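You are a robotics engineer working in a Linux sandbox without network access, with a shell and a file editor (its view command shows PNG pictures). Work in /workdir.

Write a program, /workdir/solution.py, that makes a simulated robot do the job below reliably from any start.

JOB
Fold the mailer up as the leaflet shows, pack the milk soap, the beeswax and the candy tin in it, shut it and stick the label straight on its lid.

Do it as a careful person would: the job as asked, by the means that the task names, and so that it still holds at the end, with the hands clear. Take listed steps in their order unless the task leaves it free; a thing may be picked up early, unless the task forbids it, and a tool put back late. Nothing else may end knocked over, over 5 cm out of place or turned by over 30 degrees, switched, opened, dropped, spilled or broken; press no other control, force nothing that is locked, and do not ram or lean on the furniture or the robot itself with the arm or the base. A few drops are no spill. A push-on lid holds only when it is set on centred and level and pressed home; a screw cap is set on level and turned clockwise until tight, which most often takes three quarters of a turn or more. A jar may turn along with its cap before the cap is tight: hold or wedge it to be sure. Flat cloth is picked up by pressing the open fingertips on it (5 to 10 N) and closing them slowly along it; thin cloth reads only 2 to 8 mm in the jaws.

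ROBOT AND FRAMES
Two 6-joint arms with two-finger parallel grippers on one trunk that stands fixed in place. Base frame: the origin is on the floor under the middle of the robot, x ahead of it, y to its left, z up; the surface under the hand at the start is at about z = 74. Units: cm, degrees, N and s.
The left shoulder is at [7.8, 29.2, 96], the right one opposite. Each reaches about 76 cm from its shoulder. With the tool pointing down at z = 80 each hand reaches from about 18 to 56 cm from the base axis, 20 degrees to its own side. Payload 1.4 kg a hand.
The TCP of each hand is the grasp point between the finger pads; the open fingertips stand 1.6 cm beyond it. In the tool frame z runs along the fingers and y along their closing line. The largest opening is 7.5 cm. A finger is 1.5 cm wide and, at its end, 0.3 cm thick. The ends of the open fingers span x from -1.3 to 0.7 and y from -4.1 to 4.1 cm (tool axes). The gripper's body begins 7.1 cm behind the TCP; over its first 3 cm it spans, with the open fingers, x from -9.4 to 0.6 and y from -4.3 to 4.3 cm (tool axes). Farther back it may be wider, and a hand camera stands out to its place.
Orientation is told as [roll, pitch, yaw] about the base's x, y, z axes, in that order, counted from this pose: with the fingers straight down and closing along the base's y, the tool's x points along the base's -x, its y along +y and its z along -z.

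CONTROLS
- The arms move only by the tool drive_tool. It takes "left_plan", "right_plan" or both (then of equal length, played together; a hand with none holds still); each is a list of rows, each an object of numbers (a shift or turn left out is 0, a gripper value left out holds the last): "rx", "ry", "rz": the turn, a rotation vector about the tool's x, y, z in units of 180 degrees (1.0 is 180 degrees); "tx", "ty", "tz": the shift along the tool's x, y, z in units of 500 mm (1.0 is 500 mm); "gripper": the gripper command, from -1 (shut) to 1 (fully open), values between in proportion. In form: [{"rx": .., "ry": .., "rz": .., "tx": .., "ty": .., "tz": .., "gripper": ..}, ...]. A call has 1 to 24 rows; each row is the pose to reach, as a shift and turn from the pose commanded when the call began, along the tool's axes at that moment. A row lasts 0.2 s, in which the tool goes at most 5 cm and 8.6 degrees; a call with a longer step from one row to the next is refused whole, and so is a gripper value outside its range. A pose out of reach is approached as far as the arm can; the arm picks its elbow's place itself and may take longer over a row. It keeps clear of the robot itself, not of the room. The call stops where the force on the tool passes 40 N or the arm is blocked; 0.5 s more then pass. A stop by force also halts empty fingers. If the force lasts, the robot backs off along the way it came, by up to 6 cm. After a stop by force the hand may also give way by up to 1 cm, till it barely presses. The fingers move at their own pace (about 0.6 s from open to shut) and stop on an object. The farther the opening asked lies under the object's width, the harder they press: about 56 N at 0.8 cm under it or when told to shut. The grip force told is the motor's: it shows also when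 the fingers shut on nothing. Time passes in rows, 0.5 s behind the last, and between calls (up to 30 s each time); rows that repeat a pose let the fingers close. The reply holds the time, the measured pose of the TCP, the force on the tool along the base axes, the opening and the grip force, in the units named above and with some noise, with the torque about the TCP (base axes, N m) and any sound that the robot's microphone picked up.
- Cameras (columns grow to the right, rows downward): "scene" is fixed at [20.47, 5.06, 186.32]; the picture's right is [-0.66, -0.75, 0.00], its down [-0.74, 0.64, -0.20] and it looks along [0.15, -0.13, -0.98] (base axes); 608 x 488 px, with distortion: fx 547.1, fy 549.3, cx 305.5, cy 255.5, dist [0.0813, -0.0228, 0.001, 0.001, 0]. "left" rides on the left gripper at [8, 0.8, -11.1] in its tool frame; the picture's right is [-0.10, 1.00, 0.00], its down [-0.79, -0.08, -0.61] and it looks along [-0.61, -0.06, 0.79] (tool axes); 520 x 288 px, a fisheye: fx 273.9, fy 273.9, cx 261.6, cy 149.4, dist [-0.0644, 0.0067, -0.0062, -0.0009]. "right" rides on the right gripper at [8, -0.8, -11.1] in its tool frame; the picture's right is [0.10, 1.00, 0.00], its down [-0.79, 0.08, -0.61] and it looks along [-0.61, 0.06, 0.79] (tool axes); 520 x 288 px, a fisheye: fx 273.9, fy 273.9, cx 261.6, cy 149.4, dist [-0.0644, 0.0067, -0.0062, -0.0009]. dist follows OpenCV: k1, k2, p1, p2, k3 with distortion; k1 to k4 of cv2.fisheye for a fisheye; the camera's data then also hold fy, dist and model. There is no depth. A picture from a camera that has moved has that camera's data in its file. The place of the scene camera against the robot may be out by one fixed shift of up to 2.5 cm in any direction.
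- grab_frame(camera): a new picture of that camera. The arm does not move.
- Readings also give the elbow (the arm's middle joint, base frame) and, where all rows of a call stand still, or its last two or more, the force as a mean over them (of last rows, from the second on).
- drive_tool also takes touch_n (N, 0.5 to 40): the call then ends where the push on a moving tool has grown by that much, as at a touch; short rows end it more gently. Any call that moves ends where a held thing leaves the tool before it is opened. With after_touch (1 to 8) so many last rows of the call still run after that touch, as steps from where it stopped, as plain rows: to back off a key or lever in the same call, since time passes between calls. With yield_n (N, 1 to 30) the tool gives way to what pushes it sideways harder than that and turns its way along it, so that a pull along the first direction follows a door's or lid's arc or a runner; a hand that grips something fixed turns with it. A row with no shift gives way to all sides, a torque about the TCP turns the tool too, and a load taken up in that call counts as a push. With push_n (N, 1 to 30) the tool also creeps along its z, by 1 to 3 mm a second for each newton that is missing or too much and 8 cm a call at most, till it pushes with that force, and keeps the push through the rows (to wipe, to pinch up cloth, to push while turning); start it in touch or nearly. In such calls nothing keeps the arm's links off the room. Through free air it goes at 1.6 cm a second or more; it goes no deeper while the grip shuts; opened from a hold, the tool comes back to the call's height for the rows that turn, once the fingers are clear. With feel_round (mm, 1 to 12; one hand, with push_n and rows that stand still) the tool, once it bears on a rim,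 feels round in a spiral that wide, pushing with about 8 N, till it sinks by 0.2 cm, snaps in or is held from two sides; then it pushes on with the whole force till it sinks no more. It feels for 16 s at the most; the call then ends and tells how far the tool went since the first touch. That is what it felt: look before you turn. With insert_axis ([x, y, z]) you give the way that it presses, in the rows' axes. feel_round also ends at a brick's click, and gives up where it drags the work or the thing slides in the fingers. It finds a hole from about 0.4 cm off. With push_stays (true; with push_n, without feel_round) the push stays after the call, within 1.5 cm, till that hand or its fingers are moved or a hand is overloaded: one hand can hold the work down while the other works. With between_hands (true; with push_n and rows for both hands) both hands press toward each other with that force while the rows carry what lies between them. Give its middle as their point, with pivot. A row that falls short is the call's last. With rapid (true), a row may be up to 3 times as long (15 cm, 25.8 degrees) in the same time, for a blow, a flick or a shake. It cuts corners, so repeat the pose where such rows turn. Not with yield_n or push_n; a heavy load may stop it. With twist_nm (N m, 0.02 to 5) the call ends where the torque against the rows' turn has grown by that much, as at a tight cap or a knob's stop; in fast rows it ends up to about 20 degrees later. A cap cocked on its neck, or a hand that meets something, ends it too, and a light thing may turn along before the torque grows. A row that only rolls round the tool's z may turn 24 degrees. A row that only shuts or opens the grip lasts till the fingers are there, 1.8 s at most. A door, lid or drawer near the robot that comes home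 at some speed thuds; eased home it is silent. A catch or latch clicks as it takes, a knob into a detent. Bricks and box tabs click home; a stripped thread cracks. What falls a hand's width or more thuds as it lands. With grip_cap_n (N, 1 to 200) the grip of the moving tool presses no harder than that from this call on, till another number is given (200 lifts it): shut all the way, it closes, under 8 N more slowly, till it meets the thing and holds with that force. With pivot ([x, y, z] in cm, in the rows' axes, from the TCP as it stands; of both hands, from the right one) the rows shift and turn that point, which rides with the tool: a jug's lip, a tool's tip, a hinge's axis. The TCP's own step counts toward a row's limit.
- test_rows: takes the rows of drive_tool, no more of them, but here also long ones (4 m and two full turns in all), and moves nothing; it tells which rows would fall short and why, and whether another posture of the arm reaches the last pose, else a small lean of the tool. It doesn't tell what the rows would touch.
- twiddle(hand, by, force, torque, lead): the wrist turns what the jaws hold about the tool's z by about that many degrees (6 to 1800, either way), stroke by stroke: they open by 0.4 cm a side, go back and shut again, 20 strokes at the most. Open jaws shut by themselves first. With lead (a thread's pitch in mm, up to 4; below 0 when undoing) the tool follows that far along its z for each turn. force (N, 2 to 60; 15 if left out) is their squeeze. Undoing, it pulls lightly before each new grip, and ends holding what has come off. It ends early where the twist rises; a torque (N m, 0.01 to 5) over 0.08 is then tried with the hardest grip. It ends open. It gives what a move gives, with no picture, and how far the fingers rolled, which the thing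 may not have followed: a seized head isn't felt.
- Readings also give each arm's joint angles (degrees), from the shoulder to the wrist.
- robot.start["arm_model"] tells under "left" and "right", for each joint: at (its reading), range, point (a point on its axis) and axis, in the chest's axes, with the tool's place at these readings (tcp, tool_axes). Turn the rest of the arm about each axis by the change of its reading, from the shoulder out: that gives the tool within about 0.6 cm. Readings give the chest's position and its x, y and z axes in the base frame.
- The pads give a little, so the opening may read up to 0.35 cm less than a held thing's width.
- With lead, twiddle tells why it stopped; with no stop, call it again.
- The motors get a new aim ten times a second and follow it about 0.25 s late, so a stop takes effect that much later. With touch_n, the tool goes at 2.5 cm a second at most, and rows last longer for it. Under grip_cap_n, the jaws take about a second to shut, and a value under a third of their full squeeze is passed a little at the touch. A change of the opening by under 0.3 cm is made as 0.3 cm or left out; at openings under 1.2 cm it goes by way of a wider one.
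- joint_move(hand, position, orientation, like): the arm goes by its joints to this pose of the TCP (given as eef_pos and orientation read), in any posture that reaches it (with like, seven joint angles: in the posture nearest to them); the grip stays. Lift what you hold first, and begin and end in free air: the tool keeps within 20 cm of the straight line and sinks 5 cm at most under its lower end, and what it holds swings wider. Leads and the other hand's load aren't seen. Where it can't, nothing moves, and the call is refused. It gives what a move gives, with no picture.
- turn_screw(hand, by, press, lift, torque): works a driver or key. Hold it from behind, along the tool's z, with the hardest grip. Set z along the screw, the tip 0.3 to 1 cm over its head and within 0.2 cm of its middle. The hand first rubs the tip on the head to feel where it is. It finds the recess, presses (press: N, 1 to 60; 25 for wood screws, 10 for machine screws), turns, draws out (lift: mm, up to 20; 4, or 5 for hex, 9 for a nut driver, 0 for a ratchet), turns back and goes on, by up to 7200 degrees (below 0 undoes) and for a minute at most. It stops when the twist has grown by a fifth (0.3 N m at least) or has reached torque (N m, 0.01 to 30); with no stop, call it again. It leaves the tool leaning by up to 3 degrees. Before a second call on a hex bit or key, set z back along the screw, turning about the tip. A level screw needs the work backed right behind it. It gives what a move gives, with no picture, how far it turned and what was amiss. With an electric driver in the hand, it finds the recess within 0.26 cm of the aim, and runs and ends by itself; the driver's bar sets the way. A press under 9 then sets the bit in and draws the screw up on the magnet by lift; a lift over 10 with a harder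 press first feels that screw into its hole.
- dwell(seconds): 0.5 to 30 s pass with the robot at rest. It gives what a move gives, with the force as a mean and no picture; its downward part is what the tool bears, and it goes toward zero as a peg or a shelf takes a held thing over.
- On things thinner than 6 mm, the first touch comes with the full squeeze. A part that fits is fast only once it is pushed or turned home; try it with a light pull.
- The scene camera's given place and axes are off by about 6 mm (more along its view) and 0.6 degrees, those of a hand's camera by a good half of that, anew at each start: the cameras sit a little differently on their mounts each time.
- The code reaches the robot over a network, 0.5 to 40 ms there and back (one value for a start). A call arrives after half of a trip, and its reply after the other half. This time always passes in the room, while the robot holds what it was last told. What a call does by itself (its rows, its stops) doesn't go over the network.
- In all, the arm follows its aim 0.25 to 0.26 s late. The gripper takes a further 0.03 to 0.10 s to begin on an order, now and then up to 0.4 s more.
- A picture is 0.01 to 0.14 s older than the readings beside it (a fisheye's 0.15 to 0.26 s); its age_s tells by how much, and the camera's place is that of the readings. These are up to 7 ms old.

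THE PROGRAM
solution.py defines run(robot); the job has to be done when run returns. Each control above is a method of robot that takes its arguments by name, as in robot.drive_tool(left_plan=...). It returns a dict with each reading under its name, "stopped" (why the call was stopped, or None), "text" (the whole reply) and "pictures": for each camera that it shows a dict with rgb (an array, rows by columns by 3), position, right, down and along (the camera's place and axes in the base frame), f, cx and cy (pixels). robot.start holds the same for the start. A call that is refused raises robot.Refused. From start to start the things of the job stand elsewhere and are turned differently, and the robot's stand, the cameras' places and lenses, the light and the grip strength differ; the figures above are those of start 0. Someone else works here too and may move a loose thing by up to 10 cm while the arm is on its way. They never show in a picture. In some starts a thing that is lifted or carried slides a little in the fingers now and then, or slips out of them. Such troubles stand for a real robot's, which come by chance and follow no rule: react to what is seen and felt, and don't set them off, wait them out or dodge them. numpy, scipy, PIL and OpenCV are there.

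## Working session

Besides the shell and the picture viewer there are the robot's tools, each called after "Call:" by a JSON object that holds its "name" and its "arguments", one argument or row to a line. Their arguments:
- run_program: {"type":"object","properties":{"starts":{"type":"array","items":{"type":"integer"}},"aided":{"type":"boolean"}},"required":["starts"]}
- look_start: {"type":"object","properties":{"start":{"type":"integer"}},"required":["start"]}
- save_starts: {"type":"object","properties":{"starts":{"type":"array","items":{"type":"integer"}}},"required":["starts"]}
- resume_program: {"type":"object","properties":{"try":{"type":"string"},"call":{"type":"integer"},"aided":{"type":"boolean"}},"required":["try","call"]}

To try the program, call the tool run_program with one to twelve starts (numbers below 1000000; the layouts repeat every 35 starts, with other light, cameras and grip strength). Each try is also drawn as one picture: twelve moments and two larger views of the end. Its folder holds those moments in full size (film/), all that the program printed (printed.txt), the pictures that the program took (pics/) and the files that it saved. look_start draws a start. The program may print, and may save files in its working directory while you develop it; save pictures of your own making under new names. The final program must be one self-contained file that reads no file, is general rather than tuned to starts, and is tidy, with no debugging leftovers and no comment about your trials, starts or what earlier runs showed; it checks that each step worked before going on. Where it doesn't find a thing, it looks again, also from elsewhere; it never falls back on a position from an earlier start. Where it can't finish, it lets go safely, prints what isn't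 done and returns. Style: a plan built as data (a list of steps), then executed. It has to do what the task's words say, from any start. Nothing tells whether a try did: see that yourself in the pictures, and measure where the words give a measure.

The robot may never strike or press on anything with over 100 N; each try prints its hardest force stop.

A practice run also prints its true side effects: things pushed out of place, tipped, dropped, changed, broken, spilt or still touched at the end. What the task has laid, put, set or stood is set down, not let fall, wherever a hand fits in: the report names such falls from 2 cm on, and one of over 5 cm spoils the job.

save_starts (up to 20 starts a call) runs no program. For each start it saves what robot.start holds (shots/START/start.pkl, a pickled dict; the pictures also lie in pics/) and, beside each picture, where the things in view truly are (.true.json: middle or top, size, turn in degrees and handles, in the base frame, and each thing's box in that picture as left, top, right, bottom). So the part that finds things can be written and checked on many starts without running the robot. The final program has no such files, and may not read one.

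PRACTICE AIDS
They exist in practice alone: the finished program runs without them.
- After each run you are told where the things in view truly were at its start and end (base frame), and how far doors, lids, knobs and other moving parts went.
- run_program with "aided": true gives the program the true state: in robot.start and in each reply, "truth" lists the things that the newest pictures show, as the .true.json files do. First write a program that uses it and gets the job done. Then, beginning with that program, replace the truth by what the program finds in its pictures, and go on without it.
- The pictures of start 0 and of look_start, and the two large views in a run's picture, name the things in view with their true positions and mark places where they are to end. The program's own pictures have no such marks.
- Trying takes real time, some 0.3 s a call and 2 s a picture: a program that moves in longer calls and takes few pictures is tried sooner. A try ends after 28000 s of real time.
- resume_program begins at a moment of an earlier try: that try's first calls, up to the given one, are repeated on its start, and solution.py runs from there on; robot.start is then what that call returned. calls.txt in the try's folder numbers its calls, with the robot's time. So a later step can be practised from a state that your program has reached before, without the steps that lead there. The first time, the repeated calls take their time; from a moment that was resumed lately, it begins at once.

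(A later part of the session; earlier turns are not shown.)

```bash
cd /workdir && ls src tools dev
```

```text
dev:
cal2.pkl
cal27.pkl
cal28.pkl
calfit.py
calfit2.py
calfit3.py
calfit4.py
cam.py
caps.npy
card.py
chk.py
col.pkl
colchk.py
colfit.py
colfit2.py
colfit3.py
colfit4.py
colfit5.py
dry.py
dry.txt
e1.py
e10.py
e11.py
e12.py
e13.py
e14.py
e15.py
e16.py
e17.py
e18.py
e19.py
e2.py
e20.py
e21.py
e22.py
e23.py
e24.py
e25.py
e26.py
e27.py
e28.py
e3.py
e4.py
e5.py
e6.py
e7.py
e8.py
e9.py
flat.py
geo.py
geom.py
kfit.py
kin.py
lay.py
leaf.png
lib0.py
lib1.py
lib2.py
lib3.py
log.pkl
m0.jpg
m1.jpg
m2.jpg
mk.sh
mont.py
ops.py
ops2.py
ops3.py
ops4.py
ops5.py
ortho.png
ortho.py
probe.py
prof.py
s28.py
sol045.py
summ.py
t1.py
t2.py
t3.py
t4.py
t5.py
t6.py
t7.py
v.jpg
v2.jpg
viz.py

src:
10_base.py
20_arm.py
30_mailer.py
40_scripts.py
50_planner.py
60_vision.py

tools:
kintest.py
lib.py
map.py
sites.py
why.py
```

```bash
cd /workdir && cat src/10_base.py src/20_arm.py src/30_mailer.py
```

```text
"""Fold a roll-end mailer, pack it, shut it and label it with two arms.

The job is the list PLAN at the end of this file. Each step has an action and a check. An action
builds a script (a list of moves, mostly in the mailer's frame), rehearses it against a model of
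the arms and the room, and plays it. Units are cm, degrees and N. In the mailer's frame x points
from the front wall to the lid, y to the left and z up from the table.
"""
from collections import namedtuple
from itertools import product

import cv2
import numpy as np
from scipy import ndimage, sparse
from scipy.sparse.csgraph import dijkstra
from scipy.spatial.transform import Rotation

HANDS = ('left', 'right')
SIGN = {'left': 1, 'right': -1}
OTHER = {'left': 'right', 'right': 'left'}
TABLE = 74.0
X, Y, UP = np.eye(3)
ZERO = np.zeros(3)
LEVEL = np.diag([-1.0, 1.0, -1.0])


class Trouble(Exception):
    """Something did not go as planned: back off, look again and retry."""


# ---------------------------------------------------------------- geometry

def cos_sin(angle):
    return np.cos(np.radians(angle)), np.sin(np.radians(angle))


def heading(angle):
    c, s = cos_sin(angle)
    return np.stack([c, s, 0 * c], -1)


def bearing(vector):
    return np.degrees(np.arctan2(vector[..., 1], vector[..., 0]))


def wrap(angle, period=360):
    return (angle + period / 2) % period - period / 2


def dot(a, b):
    return np.einsum('...i,...i->...', a, b)


def norm(vector):
    return np.sqrt(dot(vector, vector))


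def unit(vector):
    vector = np.asarray(vector, float)
    return vector / (norm(vector)[..., None] + 1e-12)


def apply(matrix, vector):
    return np.einsum('...ij,...j->...i', matrix, vector)


def rot(vector):
    """Rotation matrices of rotation vectors."""
    vector = np.radians(vector)
    matrices = Rotation.from_rotvec(vector.reshape(-1, 3)).as_matrix()
    return matrices.reshape(*vector.shape, 3)


def turn_between(a, b):
    """The rotation vector, in the axes a, that takes them to the axes b."""
    return np.degrees(Rotation.from_matrix(np.swapaxes(a, -1, -2) @ b).as_rotvec())


def frame(site):
    """Axes and origin of a site (x, y, angle) on the table."""
    site = np.asarray(site, float)
    return rot(site[..., 2:] * UP), site * [1, 1, 0] + TABLE * UP


def at_site(site, points):
    axes, origin = frame(site)
    return points @ np.swapaxes(axes, -1, -2) + origin[..., None, :]


def segment_distance(a, b):
    u, v = a[..., 1, :] - a[..., 0, :], b[..., 1, :] - b[..., 0, :]
    w = a[..., 0, :] - b[..., 0, :]
    uu, vv, uv, uw, vw = dot(u, u) + 1e-9, dot(v, v) + 1e-9, dot(u, v), dot(u, w), dot(v, w)
    s = np.clip((uv * vw - uw * vv) / (uu * vv - uv * uv + 1e-9), 0, 1)
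    t = np.clip((uv * s + vw) / vv, 0, 1)
    s = np.clip((uv * t - uw) / uu, 0, 1)
    return norm(w + u * s[..., None] - v * t[..., None])


def fit(residual, prior, scale=np.inf, start=None, rounds=6):
    """Robust Gauss-Newton with a zero-mean prior; gives the solution and its information."""
    prior = np.asarray(prior, float)
    x = np.zeros(len(prior)) if start is None else np.array(start, float)
    for _ in range(rounds):
        r = residual(x)
        jacobian = np.stack([(residual(x + d) - r) / 1e-3 for d in 1e-3 * np.eye(len(x))], 1)
        weighted = jacobian.T / (1 + (r / scale) ** 2)
        information = weighted @ jacobian + np.diag(prior ** -2)
        x = x - np.linalg.solve(information, weighted @ r + x / prior ** 2)
    return x, information


def climb(score, x, steps, levels=4):
    """Pattern search for a maximum, halving the steps at each level."""
    x, steps = np.array(x, float), np.diag(np.array(steps, float))
    best = score(x)
    for _ in range(levels):
        improved = True
        while improved:
            improved = False
            for step in np.r_[steps, -steps]:
                value = score(x + step)
                if value > best:
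                    x, best, improved = x + step, value, True
        steps /= 2
    return x, best


# ---------------------------------------------------------------- arms

# A contact point to reach with the tool's axes, the opening, the push to exert there and the
# point's offset from the middle of the fingertips. With a leading dimension it is a track.
Goal = namedtuple('Goal', 'point axes width force offset')
Posture = namedtuple('Posture', 'tip axes pivots spindles')

FINGERTIP = 1.6
WRIST_TO_TIP = np.array([4.4, 0, 16.63 + FINGERTIP])
SHOULDER_OFFSET, UPPER_ARM, FOREARM, FOREARM_KINK, WRIST = 2.0, 26.4, 25.22, 13.76, 7.4
JOINT_RANGE = np.array([[-148, -88, 2, -88, 2, -118], [173, 118, 175, 88, 178, 118]])
JOINT_STIFFNESS = np.array([80, 80, 80, 10, 10, 10])
JOINT_FRICTION = np.array([0.3, 0.6, 0.35, 0.3, 0.4, 0.35])

# Capsules (end, end, radius) round one finger and round the rest of the hand, in tool axes.
FINGER_HULL = [([0, 0.1, -0.4], [0, 1.6, -7.6], 0.45), ([0, 0.1, -0.4], [-5.8, 0.8, -5.4], 0.45),
               ([-5.8, 0.8, -5.4], [-8.7, 1.2, -7.1], 0.6), ([-8.3, 1, -7.9], [0, 1, -7.9], 1.0)]
HAND_HULL = [([-4.45, 0, -12.1], [-4.45, 0, -15.6], 3.0),
             ([-8, -3.3, -10.1], [-8, 3.3, -10.1], 1.2), ([-1, -3.3, -10.1], [-1, 3.3, -10.1], 1.2),
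             ([0, 0, -13.6], [8, 0.8, -14.1], 1.0), ([8.7, 0.8, -13.6], [8.7, 0.8, -13.5], 2.0),
             ([-4.45, 0, -18.2], [-4.45, 0, -17.2], 3.0)]
HULL_RADIUS = np.array([c[2] for c in 2 * FINGER_HULL + HAND_HULL] + [3.2, 2.8, 2.7])
FINGER_ENDS = np.array([c[:2] for c in FINGER_HULL])
TOOL_ENDS = np.r_[FINGER_ENDS, FINGER_ENDS * [1, -1, 1], [c[:2] for c in HAND_HULL]]
TOOL_SPREAD = np.r_[4 * [0.5], 4 * [-0.5], 6 * [0]][:, None, None] * Y
PAST_FINGERS = slice(8, None)


class Arm:
    """Kinematics of one arm. Its readings are off by `error`, which is found by calibration:
    six joint offsets, a shift and two tilts of the shoulder, and the camera's seat."""

    def __init__(self, hand):
        self.sign = SIGN[hand]
        self.shoulder = np.array([6.0, 30.0 * self.sign, 96.0])
        self.error = np.zeros(17)
        self.seat, self.seat_axes = ZERO, np.eye(3)

    def nominal(self, q):
        """The posture at the joint readings q as the robot itself reckons it."""
        q = np.moveaxis(np.asarray(q, float), -1, 0)
        out = heading(-self.sign * q[0])
        across = np.cross(UP, out)

        def link(angle):
            c, s = cos_sin(angle[..., None])
            return s * out + c * UP

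        pitch = q[1] + q[2] + q[3]
        shoulder = self.shoulder + SHOULDER_OFFSET * out
        elbow = shoulder + UPPER_ARM * link(q[1])
        knuckle = elbow + FOREARM * link(q[1] + q[2] - FOREARM_KINK)
        wrist = knuckle + WRIST * link(pitch)
        hinge = link(pitch - 90)
        c, s = cos_sin(q[4][..., None] - 90)
        z = c * link(pitch) + self.sign * s * across
        c, s = cos_sin(self.sign * q[5][..., None])
        x = -c * hinge + s * np.cross(z, hinge)
        axes = np.stack([x, np.cross(z, x), z], -1)
        pivots = np.stack([self.shoulder + 0 * out, shoulder, elbow, knuckle, wrist, wrist], -2)
        spindles = np.stack([-self.sign * UP + 0 * out, across, across, across,
                             self.sign * hinge, -self.sign * z], -2)
        return Posture(wrist + axes @ WRIST_TO_TIP, axes, pivots, spindles)

    def nominal_joints(self, tip, axes):
        """Joint readings for a pose, and by how much it lies within the arm's reach."""
        z = axes[..., 2]
        wrist = tip - axes @ WRIST_TO_TIP - self.shoulder
        out = heading(bearing(wrist))
        pitch = np.degrees(np.arctan2(dot(z, out), z[..., 2])) % 360
        yaw = np.degrees(np.arcsin(np.clip(self.sign * dot(z, np.cross(UP, out)), -1, 1)))
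        c, s = cos_sin(pitch)
        hinge = s[..., None] * UP - c[..., None] * out
        roll = np.arctan2(dot(axes[..., 0], np.cross(z, hinge)), -dot(axes[..., 0], hinge))
        far, high = dot(wrist, out) - SHOULDER_OFFSET - WRIST * s, wrist[..., 2] - WRIST * c
        span = np.hypot(far, high)
        cosine = (span ** 2 - UPPER_ARM ** 2 - FOREARM ** 2) / (2 * UPPER_ARM * FOREARM)
        bend = np.arccos(np.clip(cosine, -1, 1))
        lift = np.degrees(np.arctan2(far, high) - np.arctan2(FOREARM * np.sin(bend),
                                                             UPPER_ARM + FOREARM * np.cos(bend)))
        elbow = np.degrees(bend) + FOREARM_KINK
        q = [-self.sign * bearing(wrist), lift, elbow, pitch - lift - elbow, yaw + 90,
             self.sign * np.degrees(roll)]
        return np.stack(q, -1), UPPER_ARM + FOREARM - span

    def posture(self, q, error=None):
        """The true posture at the joint readings q."""
        error = self.error if error is None else error
        tip, axes, pivots, spindles = self.nominal(q + error[:6])
        tilt = rot(np.r_[error[9:11], 0])
        shift = self.shoulder + error[6:9] - tilt @ self.shoulder
        return Posture(tip @ tilt.T + shift, tilt @ axes, pivots @ tilt.T + shift,
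                       spindles @ tilt.T)

    def camera(self, q, error=None):
        """The true place and axes of the hand's camera."""
        error = self.error if error is None else error
        tip, axes = self.posture(q, error)[:2]
        return tip + axes @ (self.seat + error[11:14]), axes @ rot(error[14:]) @ self.seat_axes

    def camera_joints(self, position, axes):
        """The joint readings behind the pose that the robot gives for the camera."""
        axes = axes @ self.seat_axes.T
        return self.nominal_joints(position - axes @ self.seat, axes)[0]

    def joints(self, goal):
        """Joint readings at which the hand truly meets the goal, and the reach to spare."""
        tilt = rot(np.r_[self.error[9:11], 0])
        tip = goal.point - apply(goal.axes, goal.offset) - self.error[6:9] - self.shoulder
        q, reach = self.nominal_joints(tip @ tilt + self.shoulder, tilt.T @ goal.axes)
        return q - self.error[:6], reach

    def preload(self, q, goal):
        """How far beyond q the soft joints must be sent to exert the goal's force."""
        _, _, pivots, spindles = self.posture(q)
        levers = np.cross(spindles, goal.point[..., None, :] - pivots) / 100
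        return np.degrees(dot(levers, goal.force[..., None, :]) / JOINT_STIFFNESS)

    def hull(self, posture, width):
        """The ends of the capsules round the hand, wrist and forearm."""
        tip, axes, pivots, spindles = posture
        local = TOOL_ENDS + TOOL_SPREAD * np.asarray(width, float)[..., None, None, None]
        tool = np.einsum('...ij,...kej->...kei', axes, local * [1, self.sign, 1])
        elbow, knuckle, wrist = (pivots[..., k, :] for k in (2, 3, 4))
        across, hinge = spindles[..., 3, :], self.sign * spindles[..., 4, :]
        links = [(wrist + 2 * hinge, wrist + 7 * hinge),
                 (knuckle - 2.5 * across, knuckle + 2.5 * across), (elbow, knuckle)]
        links = np.stack([np.stack(ends, -2) for ends in links], -3)
        return np.concatenate([tool + tip[..., None, None, :], links], -3)


def hull_gap(a, b):
    distance = segment_distance(a[..., :, None, :, :], b[..., None, :, :, :])
    return (distance - HULL_RADIUS[:, None] - HULL_RADIUS).min((-1, -2))


def joint_slack(q):
    return np.minimum(q - JOINT_RANGE[0], JOINT_RANGE[1] - q).min(-1)


# ---------------------------------------------------------------- the things

CARD = 0.28
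WALL_X, WALL_Y, EAR_Y, LID_HINGE, TUCK_HINGE, WING_Y = 5.65, 9.33, 9.0, 12.13, 23.12, 8.2
LID_TOP = 6.6
Panel = namedtuple('Panel', 'parent hinge axis outline')
Item = namedtuple('Item', 'length width height place')

# `place` is where along the mailer's y the item is set down and where it is then nudged to.
ITEMS = {'milk soap': Item(7.2, 4.6, 2.0, (-3.2, -4.8)),
         'candy tin': Item(4.9, 4.9, 1.8, (3.1, 4.7)),
         'beeswax': Item(7.8, 3.0, 1.7, (0.0, 0.0))}
LABEL_SIZE = (9.0, 6.0)
FEEDER_SIZE, FEEDER_BEHIND_LABEL = np.array([12.0, 12.0, 7.5]), 3.8


def cut_panels():
    """The panels of the flat blank, each hinged on its parent."""
    def mirrored(half):
        return half + [(x, -y) for x, y in half[::-1]]

    base = mirrored([(WALL_X, WALL_Y), (-WALL_X, WALL_Y)])
    panels = {
        'base': Panel(None, (0, 0), (0, 0), base),
        'front': Panel('base', (-WALL_X, 0), (0, 1), mirrored(
            [(-WALL_X, 9.1), (-12.1, 9.1), (-12.1, 1.1), (-11.2, 0.5)])),
        'back': Panel('base', (WALL_X, 0), (0, -1), mirrored([(LID_HINGE, 9.1), (WALL_X, 9.1)])),
        'lid': Panel('back', (LID_HINGE, 0), (0, -1), mirrored(
            [(TUCK_HINGE, WING_Y), (LID_HINGE, 8.3)])),
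        'tuck': Panel('lid', (TUCK_HINGE, 0), (0, -1), mirrored(
            [(29, 5.8), (28.85, 6.55), (28.45, 7.2), (27.8, 7.6), (27, 7.75), (TUCK_HINGE, 7.75)]))}
    ear = [(5.95, EAR_Y), (11.8, EAR_Y), (11.8, 11.9), (10.45, 14.3), (6.3, 14.3), (5.95, 13.95)]
    wing = [(12.45, WING_Y), (22.4, WING_Y), (20.5, 13.85), (17.2, 13.85), (15.6, 13),
            (14.2, 11.75), (13, 10.1)]
    inner = [(5.35, 16.52), (5.15, 22.8), (4.15, 22.8), (4.1, 23.05), (1.9, 23.05), (1.85, 22.8)]
    for side, s in SIGN.items():
        def across(half):
            return half + [(-x, y) for x, y in half[::-1]]

        for name, parent, outline in (
                ('front ear', 'front', [(-x, y) for x, y in ear]), ('back ear', 'back', ear),
                ('outer', 'base', across([(5.75, WALL_Y), (5.75, 15.83)])),
                ('top', side + ' outer', across([(5.35, 15.83), (5.35, 16.52)])),
                ('inner', side + ' top', across(inner)), ('wing', 'lid', wing)):
            panels[f'{side} {name}'] = Panel(parent, (0, s * outline[0][1]), (s, 0),
                                             [(x, s * y) for x, y in outline])
    return panels


PANELS = cut_panels()
HINGES = np.array([(*panel.hinge, 0) for panel in PANELS.values()], float)
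HINGE_AXES = np.array([(*panel.axis, 0) for panel in PANELS.values()], float)


def fold_panels(angles):
    """Each panel's turn and shift from the flat blank when the creases stand at these angles."""
    turns = rot(HINGE_AXES * [[angles.get(name, 0.0)] for name in PANELS])
    placed = {None: (np.eye(3), UP * CARD / 2)}
    for (name, panel), turn, hinge in zip(PANELS.items(), turns, HINGES):
        axes, shift = placed[panel.parent]
        placed[name] = axes @ turn, shift + axes @ (hinge - turn @ hinge)
    return placed


def on_panel(name, angles, x, y, z=0.0):
    axes, shift = fold_panels(angles)[name]
    return axes @ [x, y, z] + shift


def trace_outline(outline, spacing):
    """Points along a closed outline, with its direction there and whether they are corners."""
    corners = np.c_[outline, np.zeros(len(outline))]
    points, tangents, starts = [], [], []
    for a, b in zip(corners, np.roll(corners, -1, 0)):
        count = max(1, round(norm(b - a) / spacing))
        points += list(np.linspace(a, b, count, endpoint=False))
        tangents += count * [unit(b - a)]
        starts += [True] + (count - 1) * [False]
    return np.array(points), np.array(tangents), np.array(starts)


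def surface_points(angles, spacing=2.0):
    """Points along the rims and across the faces of the mailer."""
    placed, points = fold_panels(angles), []
    for name, panel in PANELS.items():
        rim = trace_outline(panel.outline, spacing)[0]
        face = np.r_[rim, (rim[::2] + rim.mean(0)) / 2, [rim.mean(0)]]
        points.append(face @ placed[name][0].T + placed[name][1])
    return np.concatenate(points)


def side_folded(side):
    return {f'{side} {name}': 90 for name in ('front ear', 'back ear', 'outer', 'top', 'inner')}


# The creases' angles at each stage of the leaflet.
FLAT = {}
WALLS_UP = {'front': 85, 'back': 83}
RIGHT_ROLLED = {'front': 90, 'back': 88, **side_folded('right')}
OPEN_BOX = {**RIGHT_ROLLED, 'back': 90, **side_folded('left')}
SHUT_BOX = {**OPEN_BOX, 'lid': 90, 'tuck': 90, 'left wing': 90, 'right wing': 90}
```

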